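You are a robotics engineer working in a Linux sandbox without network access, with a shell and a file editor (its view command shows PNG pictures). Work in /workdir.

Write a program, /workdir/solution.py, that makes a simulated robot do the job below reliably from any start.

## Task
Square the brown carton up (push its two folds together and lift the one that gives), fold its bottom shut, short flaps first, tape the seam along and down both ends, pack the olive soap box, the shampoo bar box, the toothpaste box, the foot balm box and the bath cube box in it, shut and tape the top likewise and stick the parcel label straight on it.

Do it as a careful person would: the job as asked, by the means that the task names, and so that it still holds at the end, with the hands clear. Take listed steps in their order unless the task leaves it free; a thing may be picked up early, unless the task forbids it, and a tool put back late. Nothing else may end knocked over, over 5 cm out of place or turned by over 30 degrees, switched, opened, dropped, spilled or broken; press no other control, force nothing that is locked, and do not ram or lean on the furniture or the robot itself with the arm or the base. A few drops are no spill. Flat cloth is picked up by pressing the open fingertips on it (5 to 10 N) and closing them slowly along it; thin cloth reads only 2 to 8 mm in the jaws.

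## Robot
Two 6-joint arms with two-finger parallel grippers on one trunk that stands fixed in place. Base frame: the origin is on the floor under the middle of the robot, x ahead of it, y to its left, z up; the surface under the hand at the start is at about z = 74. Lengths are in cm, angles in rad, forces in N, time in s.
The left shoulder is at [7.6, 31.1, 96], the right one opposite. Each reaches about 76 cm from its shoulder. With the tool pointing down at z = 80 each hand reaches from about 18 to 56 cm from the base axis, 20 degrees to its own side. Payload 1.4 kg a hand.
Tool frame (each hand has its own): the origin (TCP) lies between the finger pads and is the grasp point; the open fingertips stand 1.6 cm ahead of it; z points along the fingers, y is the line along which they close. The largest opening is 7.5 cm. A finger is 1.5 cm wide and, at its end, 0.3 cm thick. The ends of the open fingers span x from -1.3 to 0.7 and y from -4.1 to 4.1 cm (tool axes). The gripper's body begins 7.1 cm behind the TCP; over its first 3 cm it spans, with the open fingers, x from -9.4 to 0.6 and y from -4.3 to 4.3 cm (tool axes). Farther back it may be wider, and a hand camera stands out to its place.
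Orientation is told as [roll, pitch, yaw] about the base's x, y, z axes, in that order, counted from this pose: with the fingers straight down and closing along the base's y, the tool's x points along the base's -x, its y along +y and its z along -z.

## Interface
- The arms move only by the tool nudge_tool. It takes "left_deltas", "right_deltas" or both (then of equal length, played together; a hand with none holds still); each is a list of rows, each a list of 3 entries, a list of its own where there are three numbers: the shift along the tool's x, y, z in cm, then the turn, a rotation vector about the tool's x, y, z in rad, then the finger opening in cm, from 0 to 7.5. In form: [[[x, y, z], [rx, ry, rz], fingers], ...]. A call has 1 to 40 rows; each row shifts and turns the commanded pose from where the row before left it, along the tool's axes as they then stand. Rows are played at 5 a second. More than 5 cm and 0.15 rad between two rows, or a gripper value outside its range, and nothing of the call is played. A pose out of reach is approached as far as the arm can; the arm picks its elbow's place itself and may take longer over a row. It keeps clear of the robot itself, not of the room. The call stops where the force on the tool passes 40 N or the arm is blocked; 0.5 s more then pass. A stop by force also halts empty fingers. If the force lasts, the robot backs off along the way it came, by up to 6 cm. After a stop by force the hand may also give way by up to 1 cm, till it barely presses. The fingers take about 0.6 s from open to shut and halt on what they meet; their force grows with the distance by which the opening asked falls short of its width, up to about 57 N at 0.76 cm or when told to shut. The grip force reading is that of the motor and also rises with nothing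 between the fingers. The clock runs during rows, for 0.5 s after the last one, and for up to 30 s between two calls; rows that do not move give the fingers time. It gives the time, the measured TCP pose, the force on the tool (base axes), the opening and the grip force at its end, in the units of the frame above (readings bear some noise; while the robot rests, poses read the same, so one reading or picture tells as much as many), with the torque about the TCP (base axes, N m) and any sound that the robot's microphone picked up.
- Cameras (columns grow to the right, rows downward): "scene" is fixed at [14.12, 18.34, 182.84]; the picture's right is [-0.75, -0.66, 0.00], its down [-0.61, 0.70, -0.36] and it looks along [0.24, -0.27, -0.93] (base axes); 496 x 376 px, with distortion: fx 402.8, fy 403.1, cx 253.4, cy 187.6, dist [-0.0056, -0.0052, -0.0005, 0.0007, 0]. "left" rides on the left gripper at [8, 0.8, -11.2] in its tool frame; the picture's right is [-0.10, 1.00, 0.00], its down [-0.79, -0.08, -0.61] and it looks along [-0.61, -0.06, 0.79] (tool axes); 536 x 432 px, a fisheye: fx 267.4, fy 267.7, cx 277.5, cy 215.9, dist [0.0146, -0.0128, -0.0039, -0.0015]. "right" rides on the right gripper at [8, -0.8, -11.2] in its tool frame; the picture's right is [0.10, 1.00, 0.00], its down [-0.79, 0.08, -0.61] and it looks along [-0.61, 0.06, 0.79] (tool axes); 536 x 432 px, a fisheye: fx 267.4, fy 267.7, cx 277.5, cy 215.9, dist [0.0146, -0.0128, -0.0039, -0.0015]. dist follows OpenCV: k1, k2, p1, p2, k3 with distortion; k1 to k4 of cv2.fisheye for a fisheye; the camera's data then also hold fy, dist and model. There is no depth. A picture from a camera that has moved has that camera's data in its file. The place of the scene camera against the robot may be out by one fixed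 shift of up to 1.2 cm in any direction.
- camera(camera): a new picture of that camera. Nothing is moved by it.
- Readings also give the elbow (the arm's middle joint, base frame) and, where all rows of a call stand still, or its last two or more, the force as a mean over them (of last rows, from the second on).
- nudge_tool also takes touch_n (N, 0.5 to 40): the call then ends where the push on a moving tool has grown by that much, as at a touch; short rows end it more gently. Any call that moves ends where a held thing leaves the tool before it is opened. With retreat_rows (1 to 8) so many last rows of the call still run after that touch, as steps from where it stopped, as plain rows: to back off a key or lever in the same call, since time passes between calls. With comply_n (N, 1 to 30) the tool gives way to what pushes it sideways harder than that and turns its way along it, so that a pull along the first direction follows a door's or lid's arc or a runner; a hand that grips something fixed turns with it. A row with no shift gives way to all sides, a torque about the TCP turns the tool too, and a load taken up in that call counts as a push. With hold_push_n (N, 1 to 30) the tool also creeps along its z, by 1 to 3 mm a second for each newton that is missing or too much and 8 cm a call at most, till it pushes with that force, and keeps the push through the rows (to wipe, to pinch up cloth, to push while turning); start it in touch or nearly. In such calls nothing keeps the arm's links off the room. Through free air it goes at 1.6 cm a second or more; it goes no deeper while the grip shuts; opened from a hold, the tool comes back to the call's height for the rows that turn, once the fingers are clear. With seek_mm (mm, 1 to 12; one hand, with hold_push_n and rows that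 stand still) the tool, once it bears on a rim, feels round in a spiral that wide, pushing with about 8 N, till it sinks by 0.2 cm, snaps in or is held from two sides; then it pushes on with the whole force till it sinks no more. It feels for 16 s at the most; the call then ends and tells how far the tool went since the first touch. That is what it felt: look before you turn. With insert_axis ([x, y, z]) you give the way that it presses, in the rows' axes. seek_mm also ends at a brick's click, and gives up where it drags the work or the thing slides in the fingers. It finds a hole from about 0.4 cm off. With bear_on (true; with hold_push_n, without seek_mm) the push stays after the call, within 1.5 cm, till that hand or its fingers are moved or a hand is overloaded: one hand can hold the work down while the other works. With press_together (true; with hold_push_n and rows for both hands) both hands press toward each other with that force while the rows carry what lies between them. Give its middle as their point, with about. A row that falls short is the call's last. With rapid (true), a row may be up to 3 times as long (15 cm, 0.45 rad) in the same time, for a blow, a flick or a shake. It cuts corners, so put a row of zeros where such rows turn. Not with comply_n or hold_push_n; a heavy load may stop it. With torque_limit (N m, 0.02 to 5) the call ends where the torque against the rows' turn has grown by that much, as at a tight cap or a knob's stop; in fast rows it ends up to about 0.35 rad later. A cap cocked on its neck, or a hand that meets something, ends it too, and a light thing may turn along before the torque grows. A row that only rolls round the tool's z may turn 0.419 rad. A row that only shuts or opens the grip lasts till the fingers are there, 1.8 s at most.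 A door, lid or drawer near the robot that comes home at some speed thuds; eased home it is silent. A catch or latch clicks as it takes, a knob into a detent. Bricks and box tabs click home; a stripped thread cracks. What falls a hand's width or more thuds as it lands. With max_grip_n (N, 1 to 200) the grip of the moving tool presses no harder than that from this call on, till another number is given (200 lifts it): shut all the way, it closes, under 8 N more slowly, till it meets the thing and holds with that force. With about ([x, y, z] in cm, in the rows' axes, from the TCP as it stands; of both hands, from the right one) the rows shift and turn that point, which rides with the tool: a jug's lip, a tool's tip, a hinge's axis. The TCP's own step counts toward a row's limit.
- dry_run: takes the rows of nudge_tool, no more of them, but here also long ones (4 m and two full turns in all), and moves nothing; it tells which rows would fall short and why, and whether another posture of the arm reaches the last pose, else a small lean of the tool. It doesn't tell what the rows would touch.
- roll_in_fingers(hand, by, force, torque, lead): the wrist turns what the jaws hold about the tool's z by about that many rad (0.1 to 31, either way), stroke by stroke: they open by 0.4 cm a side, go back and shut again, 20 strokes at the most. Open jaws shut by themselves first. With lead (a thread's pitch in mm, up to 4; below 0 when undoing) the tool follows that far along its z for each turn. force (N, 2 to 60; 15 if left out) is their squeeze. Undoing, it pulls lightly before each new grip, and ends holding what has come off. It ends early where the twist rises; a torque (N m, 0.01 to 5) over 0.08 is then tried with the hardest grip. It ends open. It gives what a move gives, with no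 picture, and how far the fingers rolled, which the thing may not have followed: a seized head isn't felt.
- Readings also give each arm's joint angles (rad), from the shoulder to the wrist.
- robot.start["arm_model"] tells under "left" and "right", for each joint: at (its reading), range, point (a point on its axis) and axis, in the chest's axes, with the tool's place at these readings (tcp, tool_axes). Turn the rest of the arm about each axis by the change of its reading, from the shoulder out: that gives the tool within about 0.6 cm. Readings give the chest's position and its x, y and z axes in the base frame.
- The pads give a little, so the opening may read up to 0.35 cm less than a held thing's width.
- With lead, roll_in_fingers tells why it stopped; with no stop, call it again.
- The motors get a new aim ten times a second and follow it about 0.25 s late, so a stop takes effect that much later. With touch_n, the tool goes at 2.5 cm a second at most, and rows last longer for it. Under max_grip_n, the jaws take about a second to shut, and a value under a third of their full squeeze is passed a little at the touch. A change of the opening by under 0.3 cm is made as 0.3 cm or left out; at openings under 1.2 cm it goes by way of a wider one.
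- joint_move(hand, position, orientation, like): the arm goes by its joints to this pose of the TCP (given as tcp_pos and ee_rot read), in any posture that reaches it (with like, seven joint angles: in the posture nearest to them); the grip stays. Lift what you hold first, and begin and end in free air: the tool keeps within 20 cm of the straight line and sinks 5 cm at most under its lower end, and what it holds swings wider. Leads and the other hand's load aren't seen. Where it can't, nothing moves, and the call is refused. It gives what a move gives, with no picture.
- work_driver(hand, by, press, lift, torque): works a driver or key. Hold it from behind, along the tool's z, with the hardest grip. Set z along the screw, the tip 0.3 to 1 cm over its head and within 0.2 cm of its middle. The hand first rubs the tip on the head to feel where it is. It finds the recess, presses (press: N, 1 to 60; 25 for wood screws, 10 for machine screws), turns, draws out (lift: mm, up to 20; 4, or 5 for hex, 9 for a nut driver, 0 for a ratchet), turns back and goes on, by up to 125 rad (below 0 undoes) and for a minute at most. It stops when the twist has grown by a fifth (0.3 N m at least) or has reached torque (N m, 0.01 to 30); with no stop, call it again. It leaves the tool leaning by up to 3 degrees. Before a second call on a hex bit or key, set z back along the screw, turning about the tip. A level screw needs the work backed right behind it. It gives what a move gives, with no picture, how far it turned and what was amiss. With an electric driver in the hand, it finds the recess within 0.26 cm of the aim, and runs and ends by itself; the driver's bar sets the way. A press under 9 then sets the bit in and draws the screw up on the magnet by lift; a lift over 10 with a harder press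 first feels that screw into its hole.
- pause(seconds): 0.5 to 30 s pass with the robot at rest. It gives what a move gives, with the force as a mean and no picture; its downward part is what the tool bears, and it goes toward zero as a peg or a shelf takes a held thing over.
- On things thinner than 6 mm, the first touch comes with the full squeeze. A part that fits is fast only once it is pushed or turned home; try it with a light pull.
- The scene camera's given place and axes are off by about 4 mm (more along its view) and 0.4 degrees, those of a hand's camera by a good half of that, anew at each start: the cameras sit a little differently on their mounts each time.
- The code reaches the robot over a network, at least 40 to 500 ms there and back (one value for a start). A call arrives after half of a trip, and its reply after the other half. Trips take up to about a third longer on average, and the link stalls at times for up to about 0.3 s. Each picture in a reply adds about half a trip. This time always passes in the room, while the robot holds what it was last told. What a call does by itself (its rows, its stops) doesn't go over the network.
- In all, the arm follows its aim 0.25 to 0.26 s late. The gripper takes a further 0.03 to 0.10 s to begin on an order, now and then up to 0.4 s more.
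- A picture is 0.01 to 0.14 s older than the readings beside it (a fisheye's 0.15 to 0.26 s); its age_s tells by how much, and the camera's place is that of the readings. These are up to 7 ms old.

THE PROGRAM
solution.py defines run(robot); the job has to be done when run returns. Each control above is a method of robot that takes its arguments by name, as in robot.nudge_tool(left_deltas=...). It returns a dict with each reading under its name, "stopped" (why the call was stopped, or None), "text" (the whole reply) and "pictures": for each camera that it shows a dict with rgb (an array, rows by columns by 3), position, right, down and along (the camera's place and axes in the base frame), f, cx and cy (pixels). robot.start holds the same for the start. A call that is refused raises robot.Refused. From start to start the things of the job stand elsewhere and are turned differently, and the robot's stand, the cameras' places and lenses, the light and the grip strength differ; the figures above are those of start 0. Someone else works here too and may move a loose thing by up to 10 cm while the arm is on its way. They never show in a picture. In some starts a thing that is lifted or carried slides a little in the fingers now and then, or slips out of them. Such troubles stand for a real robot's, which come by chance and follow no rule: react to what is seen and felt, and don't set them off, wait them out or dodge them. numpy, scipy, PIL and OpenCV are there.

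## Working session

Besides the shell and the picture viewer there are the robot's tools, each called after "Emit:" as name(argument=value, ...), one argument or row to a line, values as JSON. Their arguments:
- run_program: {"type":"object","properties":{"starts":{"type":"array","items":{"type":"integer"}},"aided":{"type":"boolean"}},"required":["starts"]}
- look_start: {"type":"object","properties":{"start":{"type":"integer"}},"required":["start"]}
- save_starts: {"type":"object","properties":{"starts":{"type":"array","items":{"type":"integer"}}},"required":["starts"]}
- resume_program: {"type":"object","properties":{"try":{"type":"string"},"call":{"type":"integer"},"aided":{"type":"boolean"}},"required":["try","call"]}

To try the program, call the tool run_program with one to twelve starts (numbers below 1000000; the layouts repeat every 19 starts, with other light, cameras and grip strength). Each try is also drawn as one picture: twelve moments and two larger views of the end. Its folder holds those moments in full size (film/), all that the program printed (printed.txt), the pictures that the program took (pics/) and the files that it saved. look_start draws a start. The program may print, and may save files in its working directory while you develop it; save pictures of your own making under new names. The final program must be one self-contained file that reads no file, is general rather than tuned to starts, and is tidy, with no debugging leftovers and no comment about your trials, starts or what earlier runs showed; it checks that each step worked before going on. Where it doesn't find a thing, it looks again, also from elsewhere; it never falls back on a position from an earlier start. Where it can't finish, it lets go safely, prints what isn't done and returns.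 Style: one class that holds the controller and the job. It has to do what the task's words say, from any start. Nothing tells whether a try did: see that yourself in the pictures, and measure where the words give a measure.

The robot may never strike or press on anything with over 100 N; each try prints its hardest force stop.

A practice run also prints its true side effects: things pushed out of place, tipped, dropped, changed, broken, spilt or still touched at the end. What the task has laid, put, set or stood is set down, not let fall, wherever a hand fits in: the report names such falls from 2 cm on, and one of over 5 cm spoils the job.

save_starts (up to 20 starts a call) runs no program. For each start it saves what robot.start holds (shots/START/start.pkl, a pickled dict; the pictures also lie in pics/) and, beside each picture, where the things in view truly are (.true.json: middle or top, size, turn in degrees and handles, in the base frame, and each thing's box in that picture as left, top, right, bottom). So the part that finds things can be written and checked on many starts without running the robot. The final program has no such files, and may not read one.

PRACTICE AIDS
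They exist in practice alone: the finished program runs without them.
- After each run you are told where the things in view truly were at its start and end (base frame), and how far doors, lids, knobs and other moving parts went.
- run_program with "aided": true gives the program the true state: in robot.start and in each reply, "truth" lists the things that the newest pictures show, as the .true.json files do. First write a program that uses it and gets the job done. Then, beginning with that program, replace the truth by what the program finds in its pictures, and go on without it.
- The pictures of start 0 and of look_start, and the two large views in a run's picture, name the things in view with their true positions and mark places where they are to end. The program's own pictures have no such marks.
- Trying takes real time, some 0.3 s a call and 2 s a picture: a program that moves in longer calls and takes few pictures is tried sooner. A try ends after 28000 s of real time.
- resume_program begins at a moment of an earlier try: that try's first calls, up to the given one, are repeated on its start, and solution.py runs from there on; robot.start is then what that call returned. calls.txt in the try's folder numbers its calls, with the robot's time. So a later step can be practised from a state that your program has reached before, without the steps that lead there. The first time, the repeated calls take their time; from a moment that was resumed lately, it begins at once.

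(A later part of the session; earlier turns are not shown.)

```bash
cd /workdir && cat src/b_sight.py src/d_see.py
```

```text
# ---- pictures ----
# A picture: its tint (log of red and of blue over green) and its light (log), both against the table's grey;
# the camera's place, axes (columns: right, down, along) and lens; the balls that cover the robot's arms.
View = namedtuple("View", "tint light position R lens balls")
TINTS = {"card": (0.21, -0.32), "tape": (0.42, -0.60), "handle": (-0.30, 0.32), "olive soap box": (-0.38, -0.41),
         "shampoo bar box": (-0.44, -0.04), "foot balm box": (0.52, -0.70), "bath cube box": (0.26, 0.47)}


def developed(picture, balls):
    logs = np.log(cv2.GaussianBlur(np.asarray(picture["rgb"], np.float32), (0, 0), 0.6) + 6)
    tint, light = logs[..., [0, 2]] - logs[..., [1]], logs.mean(-1)
    pale = (light > 3.9) & (np.abs(tint - [0.05, -0.07]).max(-1) < 0.16)
    counts, reds, blues = np.histogram2d(*tint[pale].T, bins=60, range=[[-0.3, 0.3]] * 2)
    red, blue = np.unravel_index(ndimage.gaussian_filter(counts, 1.5).argmax(), counts.shape)
    tint -= np.array([reds[red], blues[blue]], np.float32) + 0.005
    grey = pale & (np.abs(tint).max(-1) < 0.04)
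    u, _, v = np.linalg.svd(np.column_stack([picture[axis] for axis in ("right", "down", "along")]))
    lens = (np.array([picture["f"], picture.get("fy", picture["f"])]), np.array([picture["cx"], picture["cy"]]),
            np.array(picture.get("dist", np.zeros(5)), float), picture.get("model") == "fisheye")
    return View(tint, light - (np.median(light[grey]) if grey.any() else 4.8), np.array(picture["position"], float),
                u @ v, lens, balls)


def through_lens(lens, local):
    """The pixels of points that are given in the camera's axes."""
    focal, centre, k, fisheye = lens
    if fisheye:
        r = np.hypot(local[..., 0], local[..., 1]) + 1e-9
        angle = np.minimum(np.arctan2(r, local[..., 2]), 1.35)
        return local[..., :2] * (angle * np.polyval([*k[3::-1], 1], angle ** 2) / r)[..., None] * focal + centre
    x, y = (np.clip(local[..., axis] / np.maximum(local[..., 2], 1e-3), -1.5, 1.5) for axis in (0, 1))
    rr = x * x + y * y
    stretch = 1 + rr * (k[0] + rr * (k[1] + rr * k[4])) + 2 * k[2] * y + 2 * k[3] * x
    return np.stack([x * stretch + k[3] * rr, y * stretch + k[2] * rr], -1) * focal + centre


def project(view, points):
    return through_lens(view.lens, (points - view.position) @ view.R)


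def sight_lines(view, pixels):
    focal, centre, _, fisheye = view.lens
    flat = (pixels - centre) / focal
    for _ in range(4):
        r = np.linalg.norm(flat, axis=-1, keepdims=True) + 1e-9
        local = np.concatenate([flat * np.sin(r) / r, np.cos(r)] if fisheye else [flat, 1 + 0 * r], -1)
        flat = flat + (pixels - through_lens(view.lens, local)) / focal
    return unit(local) @ view.R.T


def at_height(view, pixels, z):
    lines = sight_lines(view, np.asarray(pixels, float))
    return view.position + lines * (z - view.position[2]) / np.minimum(lines[..., 2:], -0.05)


def sampled(image, pixels, outside=0.0):
    return ndimage.map_coordinates(image, np.moveaxis(pixels[..., ::-1], -1, 0), order=1, cval=outside)


def likeness(view, colour):
    """How much each pixel has of a colour, from 0 to 1."""
    if colour == "white":
        return np.clip((view.light - 0.05) / 0.35, 0, 1) * (np.abs(view.tint).max(-1) < 0.16)
    if colour == "pale":
        steps = np.uint8(np.clip(60 * view.light + 180, 0, 255))
        around = (cv2.medianBlur(steps, 161 if view.lens[3] else 45) - 180.0) / 60
        return np.clip((view.light - around - 0.06) / 0.28, 0, 1) * (np.abs(view.tint).max(-1) < 0.16)
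    if colour == "print":
        busy = cv2.GaussianBlur(np.abs(view.light - cv2.GaussianBlur(view.light, (0, 0), 2)), (0, 0), 4)
        return np.clip(busy / 0.03 - 0.3, 0, 1) * np.clip(1 + 5 * cv2.GaussianBlur(view.light, (0, 0), 5), 0, 1)
    if colour == "dark":
        return np.clip((-0.3 - view.light) / 0.5, 0, 1)
    tint = np.array(TINTS[colour], np.float32)
    share = view.tint @ tint / (tint @ tint)
    astray = np.abs(view.tint @ [-tint[1], tint[0]]) / (tint @ tint) / np.maximum(share, 0.5)
    return np.clip(1.25 * share - 0.15, 0, 1) * np.clip(2.2 - 4 * astray, 0, 1)


def first_hits(blocks, eye, lines):
    """For each sight line: how far it goes, the block that it meets (-1: none), and the normal of that face."""
    centres, axes, halves = (np.array(part) for part in zip(*blocks))
    origins = np.einsum("mi,mij->mj", eye - centres, axes)
    ways = np.einsum("ni,mij->nmj", lines, axes) + 1e-12
    spans = np.abs(halves / ways)
    entries = -origins / ways - spans
    far = entries.max(-1)
    far[(far > (entries + 2 * spans).min(-1)) | (far < 0)] = 1e4
    rows, met = np.arange(len(lines)), far.argmin(1)
    return far[rows, met], np.where(far[rows, met] < 1e4, met, -1), axes[met, :, entries[rows, met].argmax(-1)]


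def in_sight(view, points, screens=()):
    """Which points lie in the picture and are hidden neither by the arms nor by these blocks."""
    pixels, off = project(view, points), points - view.position
    far, size = np.linalg.norm(off, axis=1), np.array(view.light.shape[::-1])
    seen = (pixels > 3).all(1) & (pixels < size - 4).all(1) & (off @ view.R[:, 2] > 0.45 * far)
    centres, radii = view.balls[:, :3] - view.position, view.balls[:, 3]
    ahead = unit(off) @ centres.T
    seen &= ~((ahead > 0) & (ahead < far[:, None]) & (dot(centres, centres) - ahead ** 2 < radii ** 2)).any(1)
    return seen & (first_hits(screens, view.position, unit(off))[0] > far - 0.3) if len(screens) else seen


def visible_edges(view, blocks, colours, screens):
    """Points on the edges that show: their blocks, their places in them, the way across each edge in the picture,
    and whether that way leads out of the block's colour."""
    owners, places, ways = [], [], []
    for owner, block in enumerate(blocks):
        step = 5 * np.linalg.norm(block.centre - view.position) / view.lens[0][0]
        for axis in np.flatnonzero(block.half > 0.3 * step):
            count = int(min(2 * block.half[axis] / step + 2, 24))
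            grid = np.meshgrid(*(np.linspace(-1, 1, 2 * count + 1)[1::2] if k == axis else (-1, 1) for k in range(3)))
            places.append(np.stack(grid, -1).reshape(-1, 3))
            owners += [owner] * 4 * count
            ways += [block.R[:, axis]] * 4 * count
    owners, places = np.array(owners), np.vstack(places)
    points = placed(blocks, owners, places)
    pixels, far = project(view, points), np.linalg.norm(points - view.position, axis=1)
    along = project(view, points + 0.1 * np.array(ways)) - pixels
    across = unit(along[:, ::-1] * [1, -1] + 1e-9)
    (far_a, a, face_a), (far_b, b, face_b) = (
        first_hits(blocks, view.position, sight_lines(view, pixels + side * 0.3 * across)) for side in (1, -1))
    kinds = np.array([*colours, ""])
    rim = (kinds[a] == kinds[owners]) != (kinds[b] == kinds[owners])
    fold = (a >= 0) & (b >= 0) & ((np.abs(dot(face_a, face_b)) < 0.9) | (np.abs(far_a - far_b) > 1.5))
    keep = (rim | fold) & (np.minimum(far_a, far_b) > far - 0.6) & in_sight(view, points, screens)
    return owners[keep], places[keep], (across * np.where(kinds[a] == kinds[owners], -1, 1)[:, None])[keep], rim[keep]


def placed(blocks, owners, places):
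    centres, axes, halves = (np.array(part)[owners] for part in zip(*blocks))
    return centres + np.einsum("nij,nj->ni", axes, places * halves)


Fit = namedtuple("Fit", "values covariance support count")


def fit_edges(model, colours, mean, spread, screens=(), folds=0.5, rounds=5):
    """The values at which a model's edges lie on those of a picture. `model` gives the view and blocks of these
    colours for any values, which are known beforehand by their mean and spread."""
    values = mean = np.asarray(mean, float)
    prior, shades = np.diag(np.square(spread)), {colour: likeness(model(mean)[0], colour) for colour in set(colours)}
    steps, known = 0.02 * np.sqrt(np.diag(prior)), np.linalg.inv(prior)
    for level in np.geomspace(1.0, 0.06, rounds):
        view, blocks = model(values)
        owners, places, across, rim = visible_edges(view, blocks, colours, screens)
        if len(owners) < 8:
            return Fit(mean, prior, 0.0, 0)
        pixels = project(view, placed(blocks, owners, places))
        shifts = [model(values + step) for step in np.diag(steps)]
        levers = np.column_stack([dot(project(v, placed(b, owners, places)) - pixels, across) for v, b in shifts]) / steps
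        widths = np.clip(level * np.sqrt(dot(levers @ prior, levers)), 1.0, 25.0)
        offsets = np.arange(-int(2.5 * widths.max()) - 3, int(2.5 * widths.max()) + 3.1, 0.5)
        line = pixels[:, None] + offsets[:, None] * across[:, None]
        strength = np.abs(ndimage.gaussian_filter1d(sampled(view.light, line), 1.5, order=1))
        strength = folds * strength / (strength + 0.04) * (strength / ndimage.maximum_filter1d(strength + 1e-6, 7)) ** 2
        for colour, shade in shades.items():
            mine = rim & (np.array(colours)[owners] == colour)
            fall = np.maximum(-ndimage.gaussian_filter1d(sampled(shade, line[mine]), 2.0, order=1), 0)
            strength[mine] = np.minimum(fall / 0.11, 1.3) ** 2 + 0.4 * strength[mine]
        change = np.zeros(len(mean))
        for narrowing in np.geomspace(1.0, 0.4, 8):
            width = np.maximum(widths * narrowing, 0.9)[:, None]
            mass = strength ** 2 * np.exp(-0.5 * ((offsets - (levers @ change)[:, None]) / width) ** 2)
            total = mass.sum(1) + 1e-9
            weights = total / (total + 0.8) / (1.5 * (width[:, 0] ** 2 + 0.2))
            covariance = np.linalg.inv(levers.T * weights @ levers + known)
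            change = covariance @ (levers.T @ (weights * (mass @ offsets) / total) + known @ (mean - values))
        values = values + change
        near = np.abs(offsets - (levers @ change)[:, None]) < 1.1
        support, count = np.minimum((strength * near).max(1), 0.7)[rim].sum() / 0.7 / max(rim.sum(), 1), int(rim.sum())
    return Fit(values, covariance, support, count)


def level_block(x, y, z, size, yaw=0.0):
    return Block(np.array([x, y, z], float), turned(UP, yaw), np.array(size, float) / 2)


def moved(blocks, x, y, yaw):
    R = turned(UP, yaw)
    return [Block(R @ block.centre + [x, y, 0], R @ block.R, block.half) for block in blocks]


def looks_of(name):
    """A thing's parts by colour, from the lowest up, as it lies at the origin."""
    if name in BOXES:
        return [(name if name in TINTS else "pale", [level_block(0, 0, TABLE + BOXES[name][2] / 2, BOXES[name])])]
    if name == "gun":
        roll, hub = ([level_block(3.7, 1.05, 76.9, (wide, 0.27 * wide, high), yaw) for yaw in range(0, 180, 30)]
                     for wide, high in ((10.3, 4.9), (6.0, 5.3)))
        return [("handle", [level_block(-8.9, -1.66, 76.9, (12.8, 2.3, 3.4))]), ("tape", roll), ("handle", hub)]
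    if name == "feeder":
        return [("dark", [level_block(2.6, 0, 77.7, (11.8, 12, 7.4))]), ("white", [level_block(0, 0, 81.5, LABEL)])]
    if name == "leaflet":
        return [("print", [level_block(x, 0, TABLE + 1.4 * x, (4.8, 42, 0.1))]) for x in (2.4, 7.2, 12.0, 16.8)]
    return [("card", [level_block(0, 0, 74.5, (39, 26, 1.0))])]


def bulk_of(name):
    """The room that a thing takes up, as it lies at the origin."""
    if name == "leaflet":
        return [Block(np.array([10.5, 0.0, 86.5]), turned([0, 1, 0], 35.6), np.array([2.0, 22.0, 17.5]))]
    nose = [level_block(11.5, -3.6, 76.9, (7.6, 4.0, 5.8), -20)] if name == "gun" else []
    return [block for _, blocks in looks_of(name) for block in blocks][:7] + nose


def from_above(view, image, z, middle, reach, screens):
    """A picture laid onto a level plane, three pixels a centimetre, and where that plane is in sight."""
    across = np.arange(-reach, reach, 1 / 3)
    points = np.stack(np.broadcast_arrays(middle[0] + across, middle[1] + across[:, None], z), -1)
    seen = in_sight(view, points[1::3, 1::3].reshape(-1, 3), screens).reshape(len(points[1::3]), -1)
    seen = cv2.resize(seen.astype(np.float32), points.shape[:2], interpolation=cv2.INTER_NEAREST)
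    return cv2.remap(image.astype(np.float32), project(view, points).astype(np.float32), None, cv2.INTER_LINEAR), seen


def search(view, parts, middle, reach, yaws, screens):
    """Where a thing's parts best match a picture: how well, and the thing's x, y and yaw."""
    layers = []
    for colour, blocks in parts:
        z = blocks[0].centre[2] + blocks[0].half[2] * (0.3 if colour in BOXES else 1.0)
        shade, seen = from_above(view, likeness(view, colour), z, middle, reach, screens)
        layers.append((shade * seen, seen))
    radius = int(3 * np.linalg.norm(corners([b for _, blocks in parts for b in blocks])[:, :2], axis=1).max()) + 6
    found = []
    for yaw in yaws:
        score, covered = 0, np.zeros((2 * radius + 1,) * 2, np.uint8)
        for (_, blocks), (shade, seen) in list(zip(parts, layers))[::-1]:
            inside = np.zeros_like(covered)
            for block in moved(blocks, 0, 0, yaw):
                cv2.fillConvexPoly(inside, cv2.convexHull(np.int32(8 * (3 * corners([block])[:, :2] + radius))), 1, shift=3)
            ring = cv2.dilate(inside, cv2.getStructuringElement(cv2.MORPH_ELLIPSE, (11, 11))) - inside
            for sign, kernel in ((1, inside & ~covered), (-1, ring & ~covered)):
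                total, weight = (cv2.filter2D(layer, -1, np.float32(kernel / kernel.sum()), borderType=cv2.BORDER_CONSTANT)
                                 for layer in (shade, seen))
                score = score + sign * (total + 0.02 * (1 - sign)) / (weight + 0.04) * np.clip(2.5 * weight, 0, 1)
            covered |= inside
        row, column = np.unravel_index(score.argmax(), score.shape)
        found.append((float(score.max()) / len(parts), middle[0] - reach + column / 3, middle[1] - reach + row / 3, yaw))
    return max(found)


def table_outline(view, known):
    """The corners of what shows of the table, or is known to lie on it."""
    grey = (np.abs(cv2.GaussianBlur(view.tint, (0, 0), 1.5)).max(-1) < 0.035) & (np.abs(view.light + 0.13) < 0.35)
    shade, seen = from_above(view, grey, TABLE, (45, -10), 70, ())
    regions = ndimage.label(ndimage.binary_opening(shade * seen > 0.5, iterations=5))[0]
    largest = regions == 1 + np.bincount(regions.ravel())[1:].argmax()
    return cv2.convexHull(np.float32([*np.argwhere(largest)[:, ::-1] / 3 + [45 - 70, -10 - 70], *known]))


def shadow_of(view, blocks):
    """The pixels of the scene camera that these blocks cover."""
    mask = np.zeros(view.light.shape, np.uint8)
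    for outline_ in project(view, corners(blocks)).reshape(-1, 8, 2):
        cv2.fillConvexPoly(mask, cv2.convexHull(np.int32(8 * outline_)), 1, shift=3)
    return mask


def card_evidence(view, others):
    """For each pixel of the scene camera: 1 where it shows the carton, -1 where it does not, 0 where there is no telling."""
    hidden = cv2.dilate(shadow_of(view, others), np.ones((5, 5), np.uint8))
    for pixel, ball in zip(project(view, view.balls[:, :3]), view.balls):
        size = view.lens[0][0] * ball[3] / max((ball[:3] - view.position) @ view.R[:, 2], 10)
        cv2.circle(hidden, tuple(np.int32(pixel).tolist()), int(size), 1, -1)
    coloured = np.clip(np.linalg.norm(view.tint, axis=-1) / 0.1 - 2.2, 0, 1)
    return np.float32(2 * np.maximum(likeness(view, "card"), 0.75 * coloured) - 1) * (1 - hidden)


def match_carton(view, evidence, tube, reach):
    """Shifts a carton by up to `reach` to where it covers most of the evidence. Gives that sum, and the carton."""
    mask = shadow_of(view, panels(tube))
    x, y, wide, high = cv2.boundingRect(mask)
    if not wide:
        return -np.inf, tube
    slack = int(reach * view.lens[0][0] / np.linalg.norm(tube.centre - view.position))
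    window = np.pad(evidence, slack)[y:y + high + 2 * slack, x:x + wide + 2 * slack]
    _, best, _, shift = cv2.minMaxLoc(cv2.matchTemplate(window, np.float32(mask[y:y + high, x:x + wide]), cv2.TM_CCORR))
    return best, tube._replace(centre=at_height(view, project(view, tube.centre) + shift - slack, tube.centre[2]))

    # ---------------------------------------------------------------- seeing

    def look(self, camera):
        """A new picture, with the camera where it is known to be."""
        picture = self.robot.camera(camera=camera)["pictures"][camera]
        balls = []
        for hand in SIDE:
            tool = self.tool_balls(hand, self.opening(hand))
            centres, radii = arm_balls(hand, self.read_joints(hand) + self.offsets[hand],
                                       tool[tool[:, 0] < 1] if hand == camera else tool)
            balls.append(np.column_stack([centres, radii + (0.25 if hand == camera else 1.5)]))
        view = developed(picture, np.vstack(balls))
        if camera == "scene":
            turn, shift = self.scene_shift(self.scene_error)
        else:
            (read_p, read_R), (p, R) = chain(camera, self.read_joints(camera))[2:], self.pose(camera)
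            turn, shift = R @ read_R.T, p - R @ read_R.T @ read_p
        return view._replace(position=turn @ view.position + shift, R=turn @ view.R)

    @staticmethod
    def scene_shift(error):
        turn, middle = turned(UP, error[2]), 45 * AHEAD
        return turn, middle - turn @ middle + [*error[:2], 0]

    def screens(self, *but):
        """What may hide a thing or be taken for it."""
        names = ("feeder", "leaflet", "gun", "toothpaste box", "walls", "short flaps", "long flaps")
        return [PLATE] + [block for name in names if name not in but for block in self.blocks.get(name, ())]

    def set_pose(self, name, pose):
        self.poses[name] = np.array(pose, float)
        if name == "flat":
            u = heading(pose[2])
            self.note(on_table(Tube(np.array([*pose[:2], 0.0]), np.column_stack([u, UP, np.cross(u, UP)]), 2.0, False,
                                    (0, 0, 0, 0))))
        else:
            self.blocks[name] = moved(bulk_of(name), *pose)

    def find(self, name, view, near=None, reach=16):
        """Looks for a thing on the table in a picture, all over or near a place. Tells whether it is there."""
        parts, screens = looks_of(name), self.screens(name, *(CARTON if name == "flat" else ()))
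        middle, reach = ((45, -10), 66) if near is None else (near, reach + {"flat": 24, "gun": 15}.get(name, 7))
        yaws = {"gun": range(0, 360, 10), "feeder": range(-90, 91, 10), "leaflet": range(-70, 71, 5),
                "flat": range(-175, 0, 5)}.get(name, range(0, 180, 10))
        score, *pose = search(view, parts, middle, reach, yaws, screens)
        support = 1.0
        if name != "leaflet":
            colours, blocks = zip(*((colour, block) for colour, blocks in parts for block in blocks))
            for spread in ((0.5, 0.5, 5), (0.25, 0.25, 3)):
                pose, _, support, _ = fit_edges(lambda v: (view, moved(blocks, *v)), colours, pose, spread, screens, rounds=3)
        self.dbg_found(name, view, score, support, pose)  #dbg
        if score < (0.12 if name == "leaflet" else 0.28) or support < 0.6:
            return False
        self.set_pose(name, pose)
        return True

    def look_round(self, name):
        """Finds a thing with the scene camera, or else with the hands' cameras."""
        self.park()
        if self.find(name, self.look("scene")):
            return
        spots = [(38, -55), (55, -48), (20, -55), (60, -30), (42, -10), (24, 5), (62, 0), (28, 28), (55, 25), (42, 45)]
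        likely = self.poses.get(name, (40, 35) if name in BOXES else (40, -50))[:2]
        for spot in sorted(spots, key=lambda spot: np.hypot(*np.subtract(spot, likely))):
            hand = "left" if spot[1] > 0 else "right"
            if self.look_at(hand, np.array([*spot, TABLE]), 34) and self.find(name, self.look(hand), spot, 22):
                return
        raise Trouble(f"the {name} is not to be seen")

    def look_at(self, hand, target, far, spins=range(0, 360, 30)):
        """Brings a hand's camera over a point. Tells whether there is a way to."""
        def plan(_, *posture):
            R = tilted(*posture, unit((target - SHOULDERS[hand]) * [1, 1, 0]))
            line = R @ np.array([-0.42, 0.0, 0.91])
            return [fingertip(target - far * line, R, 7.5, None, CAMERA)] if line[2] < -0.6 else None

        options = choices(graded(spins), graded(range(-30, 61, 15), 10, 100), graded((-25, 0, 25), 0, 100))
        found = self.ranked(hand, plan, [o for o in options if plan(hand, *o[1])], need=2.0, enough=4.0)
        if found:
            self.travel(**{hand: found[0][2][0]}, rest=2)
        return bool(found)

    def survey(self):
        """Finds all things, and how the arms and the scene camera are out."""
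        self.park()
        view = self.look("scene")
        names = ("leaflet", "feeder", "gun", "flat", *BOXES)
        missing = [name for name in names if not self.find(name, view)]
        if "flat" in missing:
            self.look_round("flat")
        self.calibrate([name for name in names if name not in missing and name != "leaflet"])
        view = self.look("scene")
        for name in names[1:]:
            if not self.find(name, view, self.poses[name][:2] if name in self.poses else None):
                self.look_round(name)
        self.table = table_outline(view, [pose[:2] for pose in self.poses.values()])

    def calibrate(self, names):
        """Looks at the things from several postures with each hand, and works out the offsets of its joints."""
        parts = [(colour, block) for name in names if name != "flat" for colour, blocks in looks_of(name)
                 for block in moved(blocks, *self.poses[name])] + [("card", block) for block in panels(self.carton)]
        colours, blocks = zip(*parts)
        sightings, errors = [], np.zeros(15)

        def misses(values):
            turn, shift = self.scene_shift(values[12:])
            out = [values / np.array([0.045] * 12 + [0.8, 0.8, 0.4])]
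            for hand, offsets in zip(SIDE, values[:12].reshape(2, 6)):
                out.append((chain(hand, WORKING + offsets)[2] - chain(hand, WORKING)[2]) / 0.5)
            for hand, q, seen_p, seen_R, weight in sightings:
                p, R = chain(hand, q + values[:12].reshape(2, 6)[list(SIDE).index(hand)])[2:]
                miss = weight @ [*p - turn @ seen_p - shift, *np.degrees(rotvec(R @ (turn @ seen_R).T))]
                out.append(miss / (1 + miss @ miss / 16) ** 0.4)
            return np.concatenate(out)

        for hand in SIDE:
            middle = np.array([*self.carton.centre[:2], TABLE]) + 7 * SIDE[hand] * np.array([0, 1, 0])
            for spins, aside, far in (((180,), (0, 0), 28), ((90, 105, 120), (5, 6), 25), ((75, 90, 105), (-4, -4), 31),
                                      ((180, 165, 195), (6, 10), 24), ((270, 255, 240), (3, -3), 27),
                                      ((240, 225, 210), (-5, 8), 31)):
                if not self.look_at(hand, middle + [aside[0], aside[1] * SIDE[hand], 0], far, spins):
                    continue
                view, (p, R), (turn, shift) = self.look(hand), self.pose(hand), self.scene_shift(errors[12:])

                def model(values):
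                    twist = turn.T @ cv2.Rodrigues(np.radians(values[3:]))[0]
                    tcp = (p + values[:3] - shift) @ turn
                    balls = np.column_stack([tcp + (view.balls[:, :3] - p) @ twist.T, view.balls[:, 3]])
                    return view._replace(position=tcp + twist @ (view.position - p), R=twist @ view.R, balls=balls), blocks

                fit = fit_edges(model, colours, np.zeros(6), [1.0] * 3 + [3.5] * 3, [PLATE], folds=0.3, rounds=7)
                print("   calibrate", hand, F(fit.values), F(fit.support, 2), fit.count)  #dbg
                if fit.support > 0.6 and fit.count > 80:
                    spread = fit.covariance + np.diag([0.12] * 3 + [0.25] * 3) ** 2
                    sightings.append((hand, self.read_joints(hand), (p + fit.values[:3] - shift) @ turn,
                                      turn.T @ cv2.Rodrigues(np.radians(fit.values[3:]))[0] @ R,
                                      np.linalg.inv(np.linalg.cholesky(spread))))
                    errors = least_squares(misses, errors).x
                    self.offsets, self.scene_error = dict(zip(SIDE, errors[:12].reshape(2, 6))), errors[12:]
                    for each in SIDE:
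                        self.aim[each] = Aim(*self.pose(each), self.aim[each].gap, np.zeros(3), TIP)
            self.park(hand)
        print("   offsets", F(np.degrees(errors[:12])), "scene", F(errors[12:], 2), "misses", F(np.linalg.norm(misses(errors)[21:].reshape(-1, 6), axis=1)))  #dbg

    def see_carton(self, *others, flaps=12.0):
        """Finds the carton about where and as it is taken to be, or else as one of these other shapes."""
        view, expected = self.look("scene"), self.carton
        screens = self.screens(*CARTON, "toothpaste box")
        evidence = card_evidence(view, screens + [b for name in BOXES for b in self.blocks.get(name, ())])
        _, tube, fit = self.fit_carton(view, evidence, screens, [expected], range(-12, 13, 4), 6, flaps)
        first = self.carton_agrees(view, evidence, tube)
        if first < 0.9 or fit.support < 0.7:
            found = [self.fit_carton(view, evidence, screens, [shape], range(-90, 90, 6), 25, flaps)
                     for shape in (expected, *others)]
            _, tube, fit = max(found, key=lambda f: f[0])
        self.dbg_carton(view, expected, tube, fit, first, self.carton_agrees(view, evidence, tube))  #dbg
        if self.carton_agrees(view, evidence, tube) < 0.8:
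            raise Trouble("the carton is not in a shape that can be made out")
        self.note(tube)
        return tube

    @staticmethod
    def carton_agrees(view, evidence, tube):
        """The share of the carton's picture, as seen or as modelled, in which the two agree."""
        mask = shadow_of(view, panels(tube)) > 0
        regions = ndimage.label(ndimage.binary_opening(evidence > 0.1))[0]
        seen = np.isin(regions, regions[mask]) & (regions > 0)
        mask &= evidence != 0
        return (mask & seen).sum() / max((mask | seen).sum(), 1)

    @staticmethod
    def fit_carton(view, evidence, screens, shapes, turns, reach, flaps):
        """The best fit of the carton's shapes, turned by any of these angles and shifted by up to `reach`."""
        def changed(tube, x=0.0, y=0.0, turn=0.0, shear=0.0, *bends):
            return on_table(tube._replace(centre=tube.centre + [x, y, 0], R=turned(UP, turn) @ tube.R, shear=tube.shear + shear,
                                          flaps=tuple(np.add(tube.flaps, bends or 0))))

        loose = not shapes[0].shut and max(shapes[0].flaps) < 60
        shears = [s for s in range(-24, 25, 8) if 0 < shapes[0].shear + s < 140] if loose else [0]
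        _, tube = max((match_carton(view, evidence, changed(shape, 0, 0, turn, shear), reach)
                       for shape in shapes for turn in turns for shear in shears), key=lambda found: found[0])
        for scale in (1.0, 0.5):
            spread = scale * np.array([0.6, 0.6, 3.0, 5.0 if loose else 2.5 - 2.4 * tube.shut, *[flaps] * 4])
            fit = fit_edges(lambda v: (view, panels(changed(tube, *v))), ["card"] * 12, np.zeros(8), spread, screens, rounds=3)
            tube = changed(tube, *fit.values)
        return float((evidence * shadow_of(view, panels(tube))).sum()), tube, fit
```

```bash
cd /workdir && cat src/e_job.py src/h_clear.py src/dev.py
```

```text
    # ---------------------------------------------------------------- squaring and turning the carton

    def start_job(self):
        self.carton = self.table = None
        self.poses = {}

    def note(self, tube):
        """Takes the carton to be there and in that shape."""
        self.carton, parts = tube, panels(tube)
        spread = (corners(parts) - tube.centre) @ tube.R
        low, high = spread.min(0), spread.max(0)
        self.blocks.update({"carton": [Block(tube.centre + tube.R @ (low + high) / 2, tube.R, (high - low) / 2)],
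                            "walls": parts[:8], "short flaps": parts[8::2], "long flaps": parts[9::2]})

    def square_up(self):
        """Pushes the two folds together, lifts the right one and bends the walls up."""
        flat = self.carton
        u = flat.R[:, 0]
        v = np.cross(UP, u)
        fold = {hand: np.array([*(flat.centre - 19.5 * side * u)[:2], TABLE]) for hand, side in SIDE.items()}

        def prop(out, z=0.0, push=None, lean=30):
            return fingertip(fold["left"] - out * u + z * UP, leaning(u, lean, -v), 0.0, push)

        def lifter(out, z, push=None, lean=18):
            return fingertip(fold["right"] + out * u + z * UP, leaning(-u, lean, -v), 0.0, push)

        def arc(angle, press, drive=3.0, radius=16.1):
            spoke = turned(v, -angle) @ u
            return lifter(radius * spoke @ u - 16.1, 0.3 + radius * spoke[2], drive * np.cross(spoke, v) - press * spoke)

        def bend(*steps):
            aims = [arc(*step) for step in steps]
            self.move(left=[prop(0, 0, max(-aim.push @ u, 2) * u - 1.5 * UP, np.interp(step[0], [55, 85], [30, 39]))
                            for step, aim in zip(steps, aims)], right=aims, step=1.5)

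        def span():
            return np.linalg.norm(self.point("left") - self.point("right"))

        self.travel(left=prop(2.5, 4), right=lifter(2.5, 4))
        for height, lean, force in ((0.72, 18, 24), (0.3, -12, 27), (0.85, 18, 27), (0.55, 18, 30), (0.0, -12, 30)):
            self.move(left=[prop(2.3, 0.5), prop(2.3, 0, -2 * UP)],
                      right=[lifter(2.3, 0.5, None, lean), lifter(2.3, 0, -2 * UP, lean)], step=1.5)
            z = self.point("right")[2] - TABLE + height
            asked = z + 0.5
            for _ in range(3 if height else 0):
                self.move(right=lifter(2.3, asked, None, lean))
                error = self.point("right")[2] - TABLE - z
                if abs(error) < 0.08:
                    break
                asked -= error
            self.move(left=[prop(0, 0, -1.5 * UP), prop(0, 0, 6 * u - 1.5 * UP)],
                      right=[lifter(0, z, None, lean), lifter(0, z, -6 * u, lean)], step=0.8)
            apart = span()
            for hand in SIDE:
                fold[hand] += (self.point(hand) - fold[hand]) @ u * u
            self.move(left=[prop(0, 0, f * u - 1.5 * UP) for f in (12, force)],
                      right=[lifter(-0.2, z + h, -f * unit(39 * u + h * UP), lean) for f, h in ((12, 2), (force, 3.5))],
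                      step=1.5, rest=2)
            self.dbg("pop")  #dbg
            bend((25, 16, 1.5), (40, 10, 2.5))
            print("   span", F([apart, span()]))  #dbg
            if span() < apart - 1.2:
                break
            self.move(left=[prop(0, 0, 8 * u), prop(0, 0, 4 * u), prop(2, 1)],
                      right=[lifter(-0.3, 4, -8 * u), lifter(0, 0.6, -4 * u), lifter(2, 1.5)], step=1.5)
        else:
            raise Trouble("the carton does not open")
        bend((55, 8), (70, 8), (82, 8), (94, 8))
        self.wait(5)
        self.dbg("up")  #dbg
        bend((80, 4, 1.5), (65, 2, 0.5), (50, 0, 0), (40, 0, 0, 17.5))
        self.move(left=[prop(2, 0.5), prop(5, 6)], right=self.shifted("right", 4 * u + 3 * UP))
        centre = (fold["left"] + fold["right"]) / 2 + WIDE * (np.cos(np.radians(50)) - 1) * u
        self.note(on_table(flat._replace(centre=centre, shear=50.0)))

    def stand_up(self, place, yaw):
        """Takes the lying carton by the upper flap that is next to be shut, and stands it with that flap on top."""
        start = self.carton
        upper = 1 if start.R[2, 1] > 0 else 3
        crease, out = side_of(start, upper)
        axis = start.R[:, 2]
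        hinge = np.cross(axis, UP)

        def carried(t, bend, lift, swing):
            R = turned(UP, t * swing) @ turned(hinge, bend + (90 - bend) * t) @ start.R
            return on_table(start._replace(centre=(1 - t) * start.centre + t * np.array([*place[:2], 0.0]), R=R), lift)

        ways = {}

        def plan(hand, along, sweep, bend, side, swing):
            spot = crease + along * hinge + 5.7 * axis
            R = frame(turned(out, sweep) @ -axis, side * hinge)
            if (bend, swing) not in ways:
                ways[bend, swing] = [carried(t, bend, 1.6, swing) for t in np.linspace(0, 1, 7)]
                ways[bend, swing].append(carried(1, bend, -0.2, swing))
            first = Aim(spot, turned(hinge, bend) @ R, 4.5)
            aims = [Aim(tube.centre + tube.R @ start.R.T @ (spot - start.centre), tube.R @ start.R.T @ R, 0.0)
                    for tube in ways[bend, swing]]
            return [first._replace(p=spot - 6 * first.R[:, 2]), first, *aims, Aim(aims[-1].p + 4 * UP, aims[-1].R, 3.0)]

        swing = wrapped(yaw - bearing(start.R[:, 0]), 180)
        options = choices(graded((-7, -3.5, 0, 3.5, 7), (start.centre - crease) @ hinge, 15),
                          graded(range(-45, 46, 15), 0, 150), graded((10, 20, 30), 10, 40), graded((1, -1)),
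                          graded((swing, swing - np.copysign(180, swing)), 0, 200))
        hand, option = self.choose(SIDE, plan, options, "stand the carton up", ignore=CARTON)
        aims = plan(hand, *option)
        self.travel(**{hand: aims[0]})
        self.move(**{hand: aims[1]}, step=2.0)
        self.fingers(hand, 0.0, max_grip_n=30)
        self.dbg("gripped", hand)  #dbg
        self.move(**{hand: aims[2:-2]}, step=2.5, turn=0.09)
        self.dbg("turned", hand)  #dbg
        self.move(**{hand: aims[-2]}, step=0.8)
        self.dbg("down", hand)  #dbg
        self.fingers(hand, 3.0)
        self.move(**{hand: aims[-1]}, step=2.0)
        self.note(carried(1, 0, 0, option[-1]))

    def ends(self, tube, first=0):
        """Which of two facing sides of the carton each hand is to work on."""
        leftmost = max((first, first + 2), key=lambda k: side_of(tube, k)[0][1])
        return {"left": leftmost, "right": (leftmost + 2) % 4}

    def lead_by_flaps(self, short, *legs):
        """Takes the standing carton by two facing flaps through stages, and rests after each leg but the last."""
        start, stages = self.carton, [tube for leg in legs for tube in leg]
        sides = self.ends(stages[len(stages) // 2 - 1], 0 if short else 1)

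        def plan(hand, side, sweep, bend, offset):
            def grasp(tube, gap, back=0.0):
                crease, (out, along, up) = side_of(tube, sides[hand])[0], flap_of(tube, sides[hand], -bend).R.T
                R = turned(along, 1.4 * back * (bend > 0)) @ turned(out, sweep) @ frame(-up, side * along)
                return Aim(crease + offset * along + 5.8 * up - bend * 0.1 * (gap > 0) * out + back * UP, R, gap)

            return [grasp(start, 4.5, 4.8), grasp(start, 4.5), *(grasp(tube, 0.0) for tube in stages),
                    grasp(stages[-1], 3.2), grasp(stages[-1], 3.2, 4.8)]

        options = choices(graded((1, -1)), graded(range(-50, 51, 10), 0, 60), graded((0, 5, 10, 15), 0, 20),
                          graded((0,) if short else (-7, -3.5, 0, 3.5, 7), 0, 30))
        chosen = self.choose_pair(plan, options, "take the carton by its flaps", CARTON)
        aims = {hand: iter(plan(hand, *chosen[hand])) for hand in SIDE}

        def following(count):
            return {hand: list(itertools.islice(aims[hand], count)) for hand in SIDE}

        self.travel(**following(1))
        self.move(**following(1), step=2.0)
        self.move(**{hand: self.aim[hand]._replace(gap=0.0) for hand in SIDE}, rest=4, max_grip_n=45)
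        self.dbg("gripped", *SIDE)  #dbg
        for leg in legs:
            self.move(**following(len(leg)), step=2.0, turn=0.08)
            self.dbg("led", *SIDE)  #dbg
            if leg is not legs[-1]:
                self.wait(10)
        self.move(**following(1), rest=2)
        self.move(**following(1), step=2.0)
        self.note(stages[-1])

    def on_the_way(self, place, yaw, t, shear):
        """The standing carton, so far on its way to a place."""
        start = self.carton
        return start._replace(centre=(1 - t) * start.centre + t * np.array([*place, start.centre[2]]), shear=shear,
                              R=turned(UP, t * wrapped(yaw - bearing(start.R[:, 0]), 180)) @ start.R)

    def shear_square(self, place, yaw):
        """Bends the standing carton past square, so that it stays square, and sets it there."""
        shear = self.carton.shear
        most = 138 if shear < 90 else 65
        past = [self.on_the_way(place, yaw - 0.35 * (angle - 90), 1, angle) for angle in np.linspace(90, most, 3)]
        self.lead_by_flaps(True, [self.on_the_way(place, yaw, 0.5, (shear + 90) / 2), *past], past[1::-1])

    def swing_round(self, place, yaw):
        self.lead_by_flaps(False, [self.on_the_way(place, yaw, t, 90.0) for t in (0.25, 0.5, 0.75, 1)])

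    def tip_over(self, shift):
        """Lays the standing carton on its side: the left hand pushes, the right one stops its foot and lets it down."""
        _, d, n = self.seam()
        start = self.carton._replace(R=self.carton.R * [1, -1, -1], shut=True, flaps=(0, 0, 0, 0))
        half, height = WIDE + CARD, 2 * HINGE[1] + FLAP + CARD / 2
        foot = np.array([*start.centre[:2], TABLE]) + (shift - half) * n

        def tipped(angle):
            turn = turned(d, -angle)
            return start._replace(centre=foot + turn @ (start.centre + shift * n - foot), R=turn @ start.R)

        def stop(hand, spin, lean, sweep):
            R = tilted(spin, lean, sweep, n)
            return [fingertip(foot + along * n + z * UP, R, 0.0)
                    for along, z in ((-shift - 3.5, 4.0), (-shift - 2, 1.6), (-0.3, 1.6), (-4, 3.0))]

        def tip(hand, option, angle, off=0.0):
            spot = ((2 * half + 0.3 + off) * n + (height - 2.0) * UP if hand == "left" else
                    (2 * half - 4.5) * n + (height + 1.8 + off) * UP)
            return fingertip(foot + turned(d, -angle) @ spot, tilted(*option, -SIDE[hand] * n), 0.0)

        def plan(hand, *option):
            return [tip(hand, option, angle, 1.5) for angle in
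                    ((0, 20, 35, 50, 50, 50) if hand == "left" else (20, 20, 35, 50, 70, 90))]

        options = choices(graded(range(0, 360, 30)), graded(range(20, 71, 10), 50, 80), graded(range(-45, 46, 15), 0, 90))
        self.blocks["walls"] = [panels(tipped(17))[k] for k in range(12)]
        stopping = stop("right", *self.choose(["right"], lambda *o: stop(*o)[2:], options, "stop the carton's foot",
                                              ignore=("carton", "short flaps", "long flaps"), need=-0.5, enough=0.5)[1])
        self.note(self.carton)
        chosen = self.choose_pair(plan, options, "tip the carton", CARTON, count=20)

        def both(*angles):
            return {hand: [tip(hand, chosen[hand], angle) for angle in angles] for hand in SIDE}

        self.travel(left=tip("left", chosen["left"], 0, 3.0), right=stopping[0])
        self.move(right=stopping[1:3], step=1.2)
        self.dbg("slid", "right")  #dbg
        self.move(left=both(0, 7, 14, 19)["left"], step=1.0)
        self.dbg("tilted", *SIDE)  #dbg
        self.note(tipped(19))
        self.move(right=stopping[3], step=2.0)
        self.travel(right=tip("right", chosen["right"], 19, 2.0), ignore=("carton",))
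        self.move(**both(*range(22, 51, 7)), step=1.2)
        self.dbg("over", *SIDE)  #dbg
        self.move(right=both(58, 66, 74, 82, 90)["right"], step=1.2)
        self.dbg("down", *SIDE)  #dbg
        self.move(left=self.shifted("left", 4 * UP + 2 * n), right=tip("right", chosen["right"], 88, 4.0))
        self.note(on_table(tipped(90)))

    # ---------------------------------------------------------------- making room

    def room(self, points, ignore=()):
        """The least distance of these points from the things."""
        return min(block_distance(block, points).min() for name, blocks in self.blocks.items()
                   if name not in (*ignore, "robot") for block in blocks)

    def slide_flat(self, place, yaw):
        """Presses on the flat carton with both hands and slides it to a place, round what is in the way."""
        start = self.carton
        shift, swing = np.array([*(place - start.centre[:2]), 0.0]), wrapped(yaw - bearing(start.R[:, 0]))

        def slid(x, y, turn):
            return start._replace(centre=start.centre + shift * [x, y, 0], R=turned(UP, turn * swing) @ start.R)

        def way(via):
            return [slid(*shares) for shares in (*np.linspace(0, via, 4)[1:], *np.linspace(via, 1, 4)[1:])]

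        def worth(via):
            rooms = [min(self.room(outline(panels(tube)), CARTON), 3.0) for tube in way(via)]
            return sum(rooms) - np.abs(np.array(via) - 0.5).sum()

        stages = way(max(itertools.product((0.5, 0.0, 1.0), repeat=3), key=worth))

        def plan(hand, along, *posture):
            def pressing(tube, z, push):
                spot = np.array([*(tube.centre - SIDE[hand] * along * tube.R[:, 0])[:2], TABLE + 3 * CARD + z])
                R = tube.R @ start.R.T @ tilted(*posture, heading(-40 * SIDE[hand]))
                return fingertip(spot, R, 2.0, -push * UP)

            return [pressing(start, 4, 0), pressing(start, 0, 7), *(pressing(tube, 0, 7) for tube in stages),
                    pressing(stages[-1], 0, 0), pressing(stages[-1], 4, 0)]

        options = choices(graded((8, 12, 16), 12, 30), graded((0, 180)), graded(range(0, 51, 10), 0, 60), graded((0,)))
        chosen = self.choose_pair(plan, options, "slide the flat carton", CARTON, need=0.0, enough=0.0)
        aims = {hand: plan(hand, *chosen[hand]) for hand in SIDE}
        self.travel(**{hand: aims[hand][0] for hand in SIDE})
        self.move(**{hand: aims[hand][1] for hand in SIDE}, step=1.5)
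        self.dbg("pressed", *SIDE)  #dbg
        self.move(**{hand: aims[hand][2:-2] for hand in SIDE}, step=1.5, rest=2)
        self.dbg("slid", *SIDE)  #dbg
        self.move(**{hand: aims[hand][-2:] for hand in SIDE}, step=1.5)
        self.note(stages[-1])

# ---------------------------------------------------------------- development only
import base64, pickle, traceback, zlib


def F(v, n=1):
    return "(" + " ".join(f"{x:.{n}f}" for x in np.ravel(v)) + ")"


class Counting:
    def __init__(self, robot, n):
        self.robot, self.n, self.start, self.Refused = robot, n, robot.start, robot.Refused
        self.truth = robot.start.get("truth")

    def __getattr__(self, name):
        def call(**k):
            r = getattr(self.robot, name)(**k)
            self.n += 1
            self.truth = r.get("truth")
            return r
        return call


class Dev(CartonPacker):
    T = None
    fake = None

    def play(self, rows, options):
        qs = {h: inverse_kinematics(h, *(np.array([pose[k] for _, pose in rows[h]]) for k in (0, 1)))[0] if h in rows
              else inverse_kinematics(h, *self.sent[h])[0] for h in SIDE}
        qa = {h: self.joints_at(h, [a for a, _ in rows[h]]) if h in rows else self.joints(h) for h in SIDE}
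        apart = [self.arms_apart("left", q["left"], q["right"]).min() + 1.5 for q in (qs, qa)]
        if min(apart) < 1.5:
            print("   !! arms apart (cmd, aim)", F(apart))
        return super().play(rows, options)

    def say(self, hand, label="", at=TIP):
        p, R = self.pose(hand)
        a = self.aim[hand]
        print(f"[{self.robot.n}] {label} {hand[0]} at={F(p + R @ at)} e={F(p + R @ at - a.p - a.R @ at)} f={F(self.felt(hand, at))} g={self.opening(hand)} {self.last['stopped'] or ''}")

    def truth(self, label="", cam=None, quiet=False):
        if cam:
            self.robot.camera(camera=cam)
        if self.robot.truth is None:
            return {}
        T = {t["name"].replace("brown carton ", ""): t for t in self.robot.truth}
        self.T = dict(self.T or {}, **T)
        W = {"".join(w[0] for w in k.split()): t["now"] for k, t in T.items() if "now" in t}
        wall = W.get("lw", W.get("rw", 180 - W.get("bw", 180)))
        s = f"wall={wall:.0f} " + " ".join(f"{k}={a:.0f}" for k, a in sorted(W.items()) if k[-1] == "f" and abs(a) > 0.6)
        c, i = T.get("brown carton"), T.get("inside")
        if not quiet:
            print(f"  T{self.robot.n}", label, s, (c["centre"], c["yaw"], c["tilt"]) if c else "", ("in", i["top"], i["yaw"]) if i and not c else "")
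        return T

    def dbg(self, label, *hands):
        self.truth(label)
        if hands:
            print("      ", *[f"{h[0]}: e={F(self.point(h, self.aim[h].at) - self.aim[h].p - self.aim[h].R @ self.aim[h].at)} f={F(self.felt(h, self.aim[h].at))} g={self.opening(h)}" for h in hands], self.last["stopped"] or "")

    def dbg_roller(self, step):
        top, d, n = self.seam()
        at = self.aim["right"].at; p = self.point("right", at) - top; f = self.felt("right", at)
        c = (self.truth(quiet=True).get("brown carton") or {})
        print(f"  R{self.robot.n}", F(step), "->", F([p @ d, p @ n, p[2]]), "f", F([f @ d, f @ n, f[2]]), c.get("centre", ""), c.get("yaw", ""), self.last["stopped"] or "", *re.findall("heard.*", self.last["text"]))

    def dbg_pictures(self):
        self.robot.camera(camera="left")
        T = self.truth("", "scene", True)
        g = T.get("blue tape gun") or {}
        if "handles" in g:
            top, d, n = self.seam()
            v = unit(np.array(g["centre"]) - g["handles"][0]); R = frame(-n - (-n @ v) * v, v) @ turned(UP, -9.9)
            p = np.array(g["centre"]) + R @ GUN_ROLLER - top
            print("       TRUE roller", F([p @ d, p @ n, p[2]]), g["tilt"], g["yaw"])

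    def true_carton(self, E):
        T = self.truth("see", "scene", True)
        if not T:
            return E
        f = T.get("brown carton")
        if f is None:
            f = dict(T["inside"]) if "inside" in T else None
        ref = self.T["brown carton"] if f is None else f
        R = turned(UP, wrapped(ref["yaw"] - bearing(E.R[:, 0]), 180)) @ E.R
        W = {k: t["now"] for k, t in T.items() if "now" in t}
        shear = W.get("left wall", W.get("right wall", 180 - W.get("back wall", 180 - E.shear)))
        if E.shut: shear = 90.0
        tube = E._replace(R=R, shear=shear)
        for name, ks in (("brown carton", (1, 3)), ("back wall", (1, 3)), ("left wall", (0, 2)), ("right wall", (0, 2))):
            if name in T:
                P = panels(tube)
                off = min((np.array(T[name]["centre"]) - P[k].centre for k in ks), key=np.linalg.norm)
                tube = tube._replace(centre=tube.centre + off)
                break
        flaps = list(E.flaps)
        for name, t in T.items():
            if name.endswith("flap") and (np.array(t["pivot"]) - tube.centre) @ tube.R[:, 2] > 0:
                flaps[int(np.argmin([np.linalg.norm(side_of(tube, k)[0] - t["pivot"]) for k in range(4)]))] = t["now"]
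        return on_table(tube._replace(flaps=tuple(flaps)))

    def see_carton(self):
        E = self.carton
        self.note(self.true_carton(E))
        t = self.carton
        print(f"  see carton {F(t.centre)} yaw {bearing(t.R[:, 0]):.0f} shear {t.shear:.0f} flaps {F(t.flaps, 0)} | expected {F(E.centre)} {bearing(E.R[:, 0]):.0f} {E.shear:.0f}")

    def nearest(self, hand, aim, names=("walls", "short flaps", "long flaps")):
        tool = self.tool_balls(hand, aim.gap)
        cen, rad = arm_balls(hand, self.joints_at(hand, [aim])[0], tool)
        d, nm, k, i = min(((block_distance(b, cen) - rad).min(), nm, k, (block_distance(b, cen) - rad).argmin()) for nm in names for k, b in enumerate(self.blocks[nm]))
        return f"{d:.1f} {nm[0]}{k} {F(tool[i - 13][:3], 0) if i >= 13 else i}"

    def true_boxes(self):
        top, d, n = self.seam()
        for t in self.robot.truth or []:
            p = np.array(t.get("centre", [999, 0, 0])) - top
            if t["name"] in BOXES and np.linalg.norm(p[:2]) < 14:
                print("       ", t["name"][:8], F([p @ d, p @ n, t["centre"][2] - TABLE]), "yaw", round(wrapped(t["yaw"] - bearing(d), 180)), "tilt", t["tilt"], t["foot_top_z"])

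    def true_start(self):
        self.park()
        T = self.truth("", "scene", True) or self.fake
        true_blocks(self, T)
        f = T["brown carton"]; u = heading(f["yaw"])
        self.note(on_table(Tube(np.array(f["centre"]) + 8 * u, np.column_stack([u, UP, np.cross(u, UP)]), 2.0, False, (0, 0, 0, 0))))

    def mark(self, name):
        state = {k: v for k, v in self.__dict__.items() if k not in ("robot", "last")}
        plain = lambda o: (type(o).__name__, [plain(x) for x in o]) if hasattr(o, "_fields") else ("dict", {k: plain(v) for k, v in o.items()}) if isinstance(o, dict) else (type(o).__name__, [plain(x) for x in o]) if isinstance(o, (list, tuple)) else ("raw", o)
        with open(f"state_{name}.pkl", "wb") as f:
            pickle.dump((self.robot.n, name, plain(state), {k: v for k, v in self.last.items() if k not in ("pictures", "truth")}), f)
        print(f"== {name} call {self.robot.n} t={self.last['time_s']:.0f}")


def revive(x):
    kind, v = x
    if kind == "raw":
        return v
    if kind == "dict":
        return {k: revive(w) for k, w in v.items()}
    items = [revive(w) for w in v]
    return items if kind == "list" else tuple(items) if kind == "tuple" else globals()[kind](*items)


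def make(robot, cls):
    if STATE:
        n, name, state, last = pickle.loads(zlib.decompress(base64.b64decode(STATE)))
        c = cls.__new__(cls)
        c.robot, c.last = Counting(robot, n), last
        c.__dict__.update(revive(state))
        return c, name
    return cls(Counting(robot, 0)), None


def true_blocks(c, T):
    for name, t in T.items():
        if "box" in name:
            c.blocks[name] = [Block(np.array(t["centre"]), turned(UP, t["yaw"]), np.array(t["size"]) / 2)]
        if "gun" in name:
            c.blocks["gun"] = [Block(np.array(t["centre"]), turned(UP, t["yaw"]), np.array(t["size"]) / 2)]
        if "label" in name and "feeder" not in c.blocks:
            R = turned(UP, t["yaw"])
            c.blocks["feeder"] = [Block(np.array(t["centre"][:2] + [77.8]) + 2.6 * R[:, 1], R, np.array([6, 7, 3.8]))]
```

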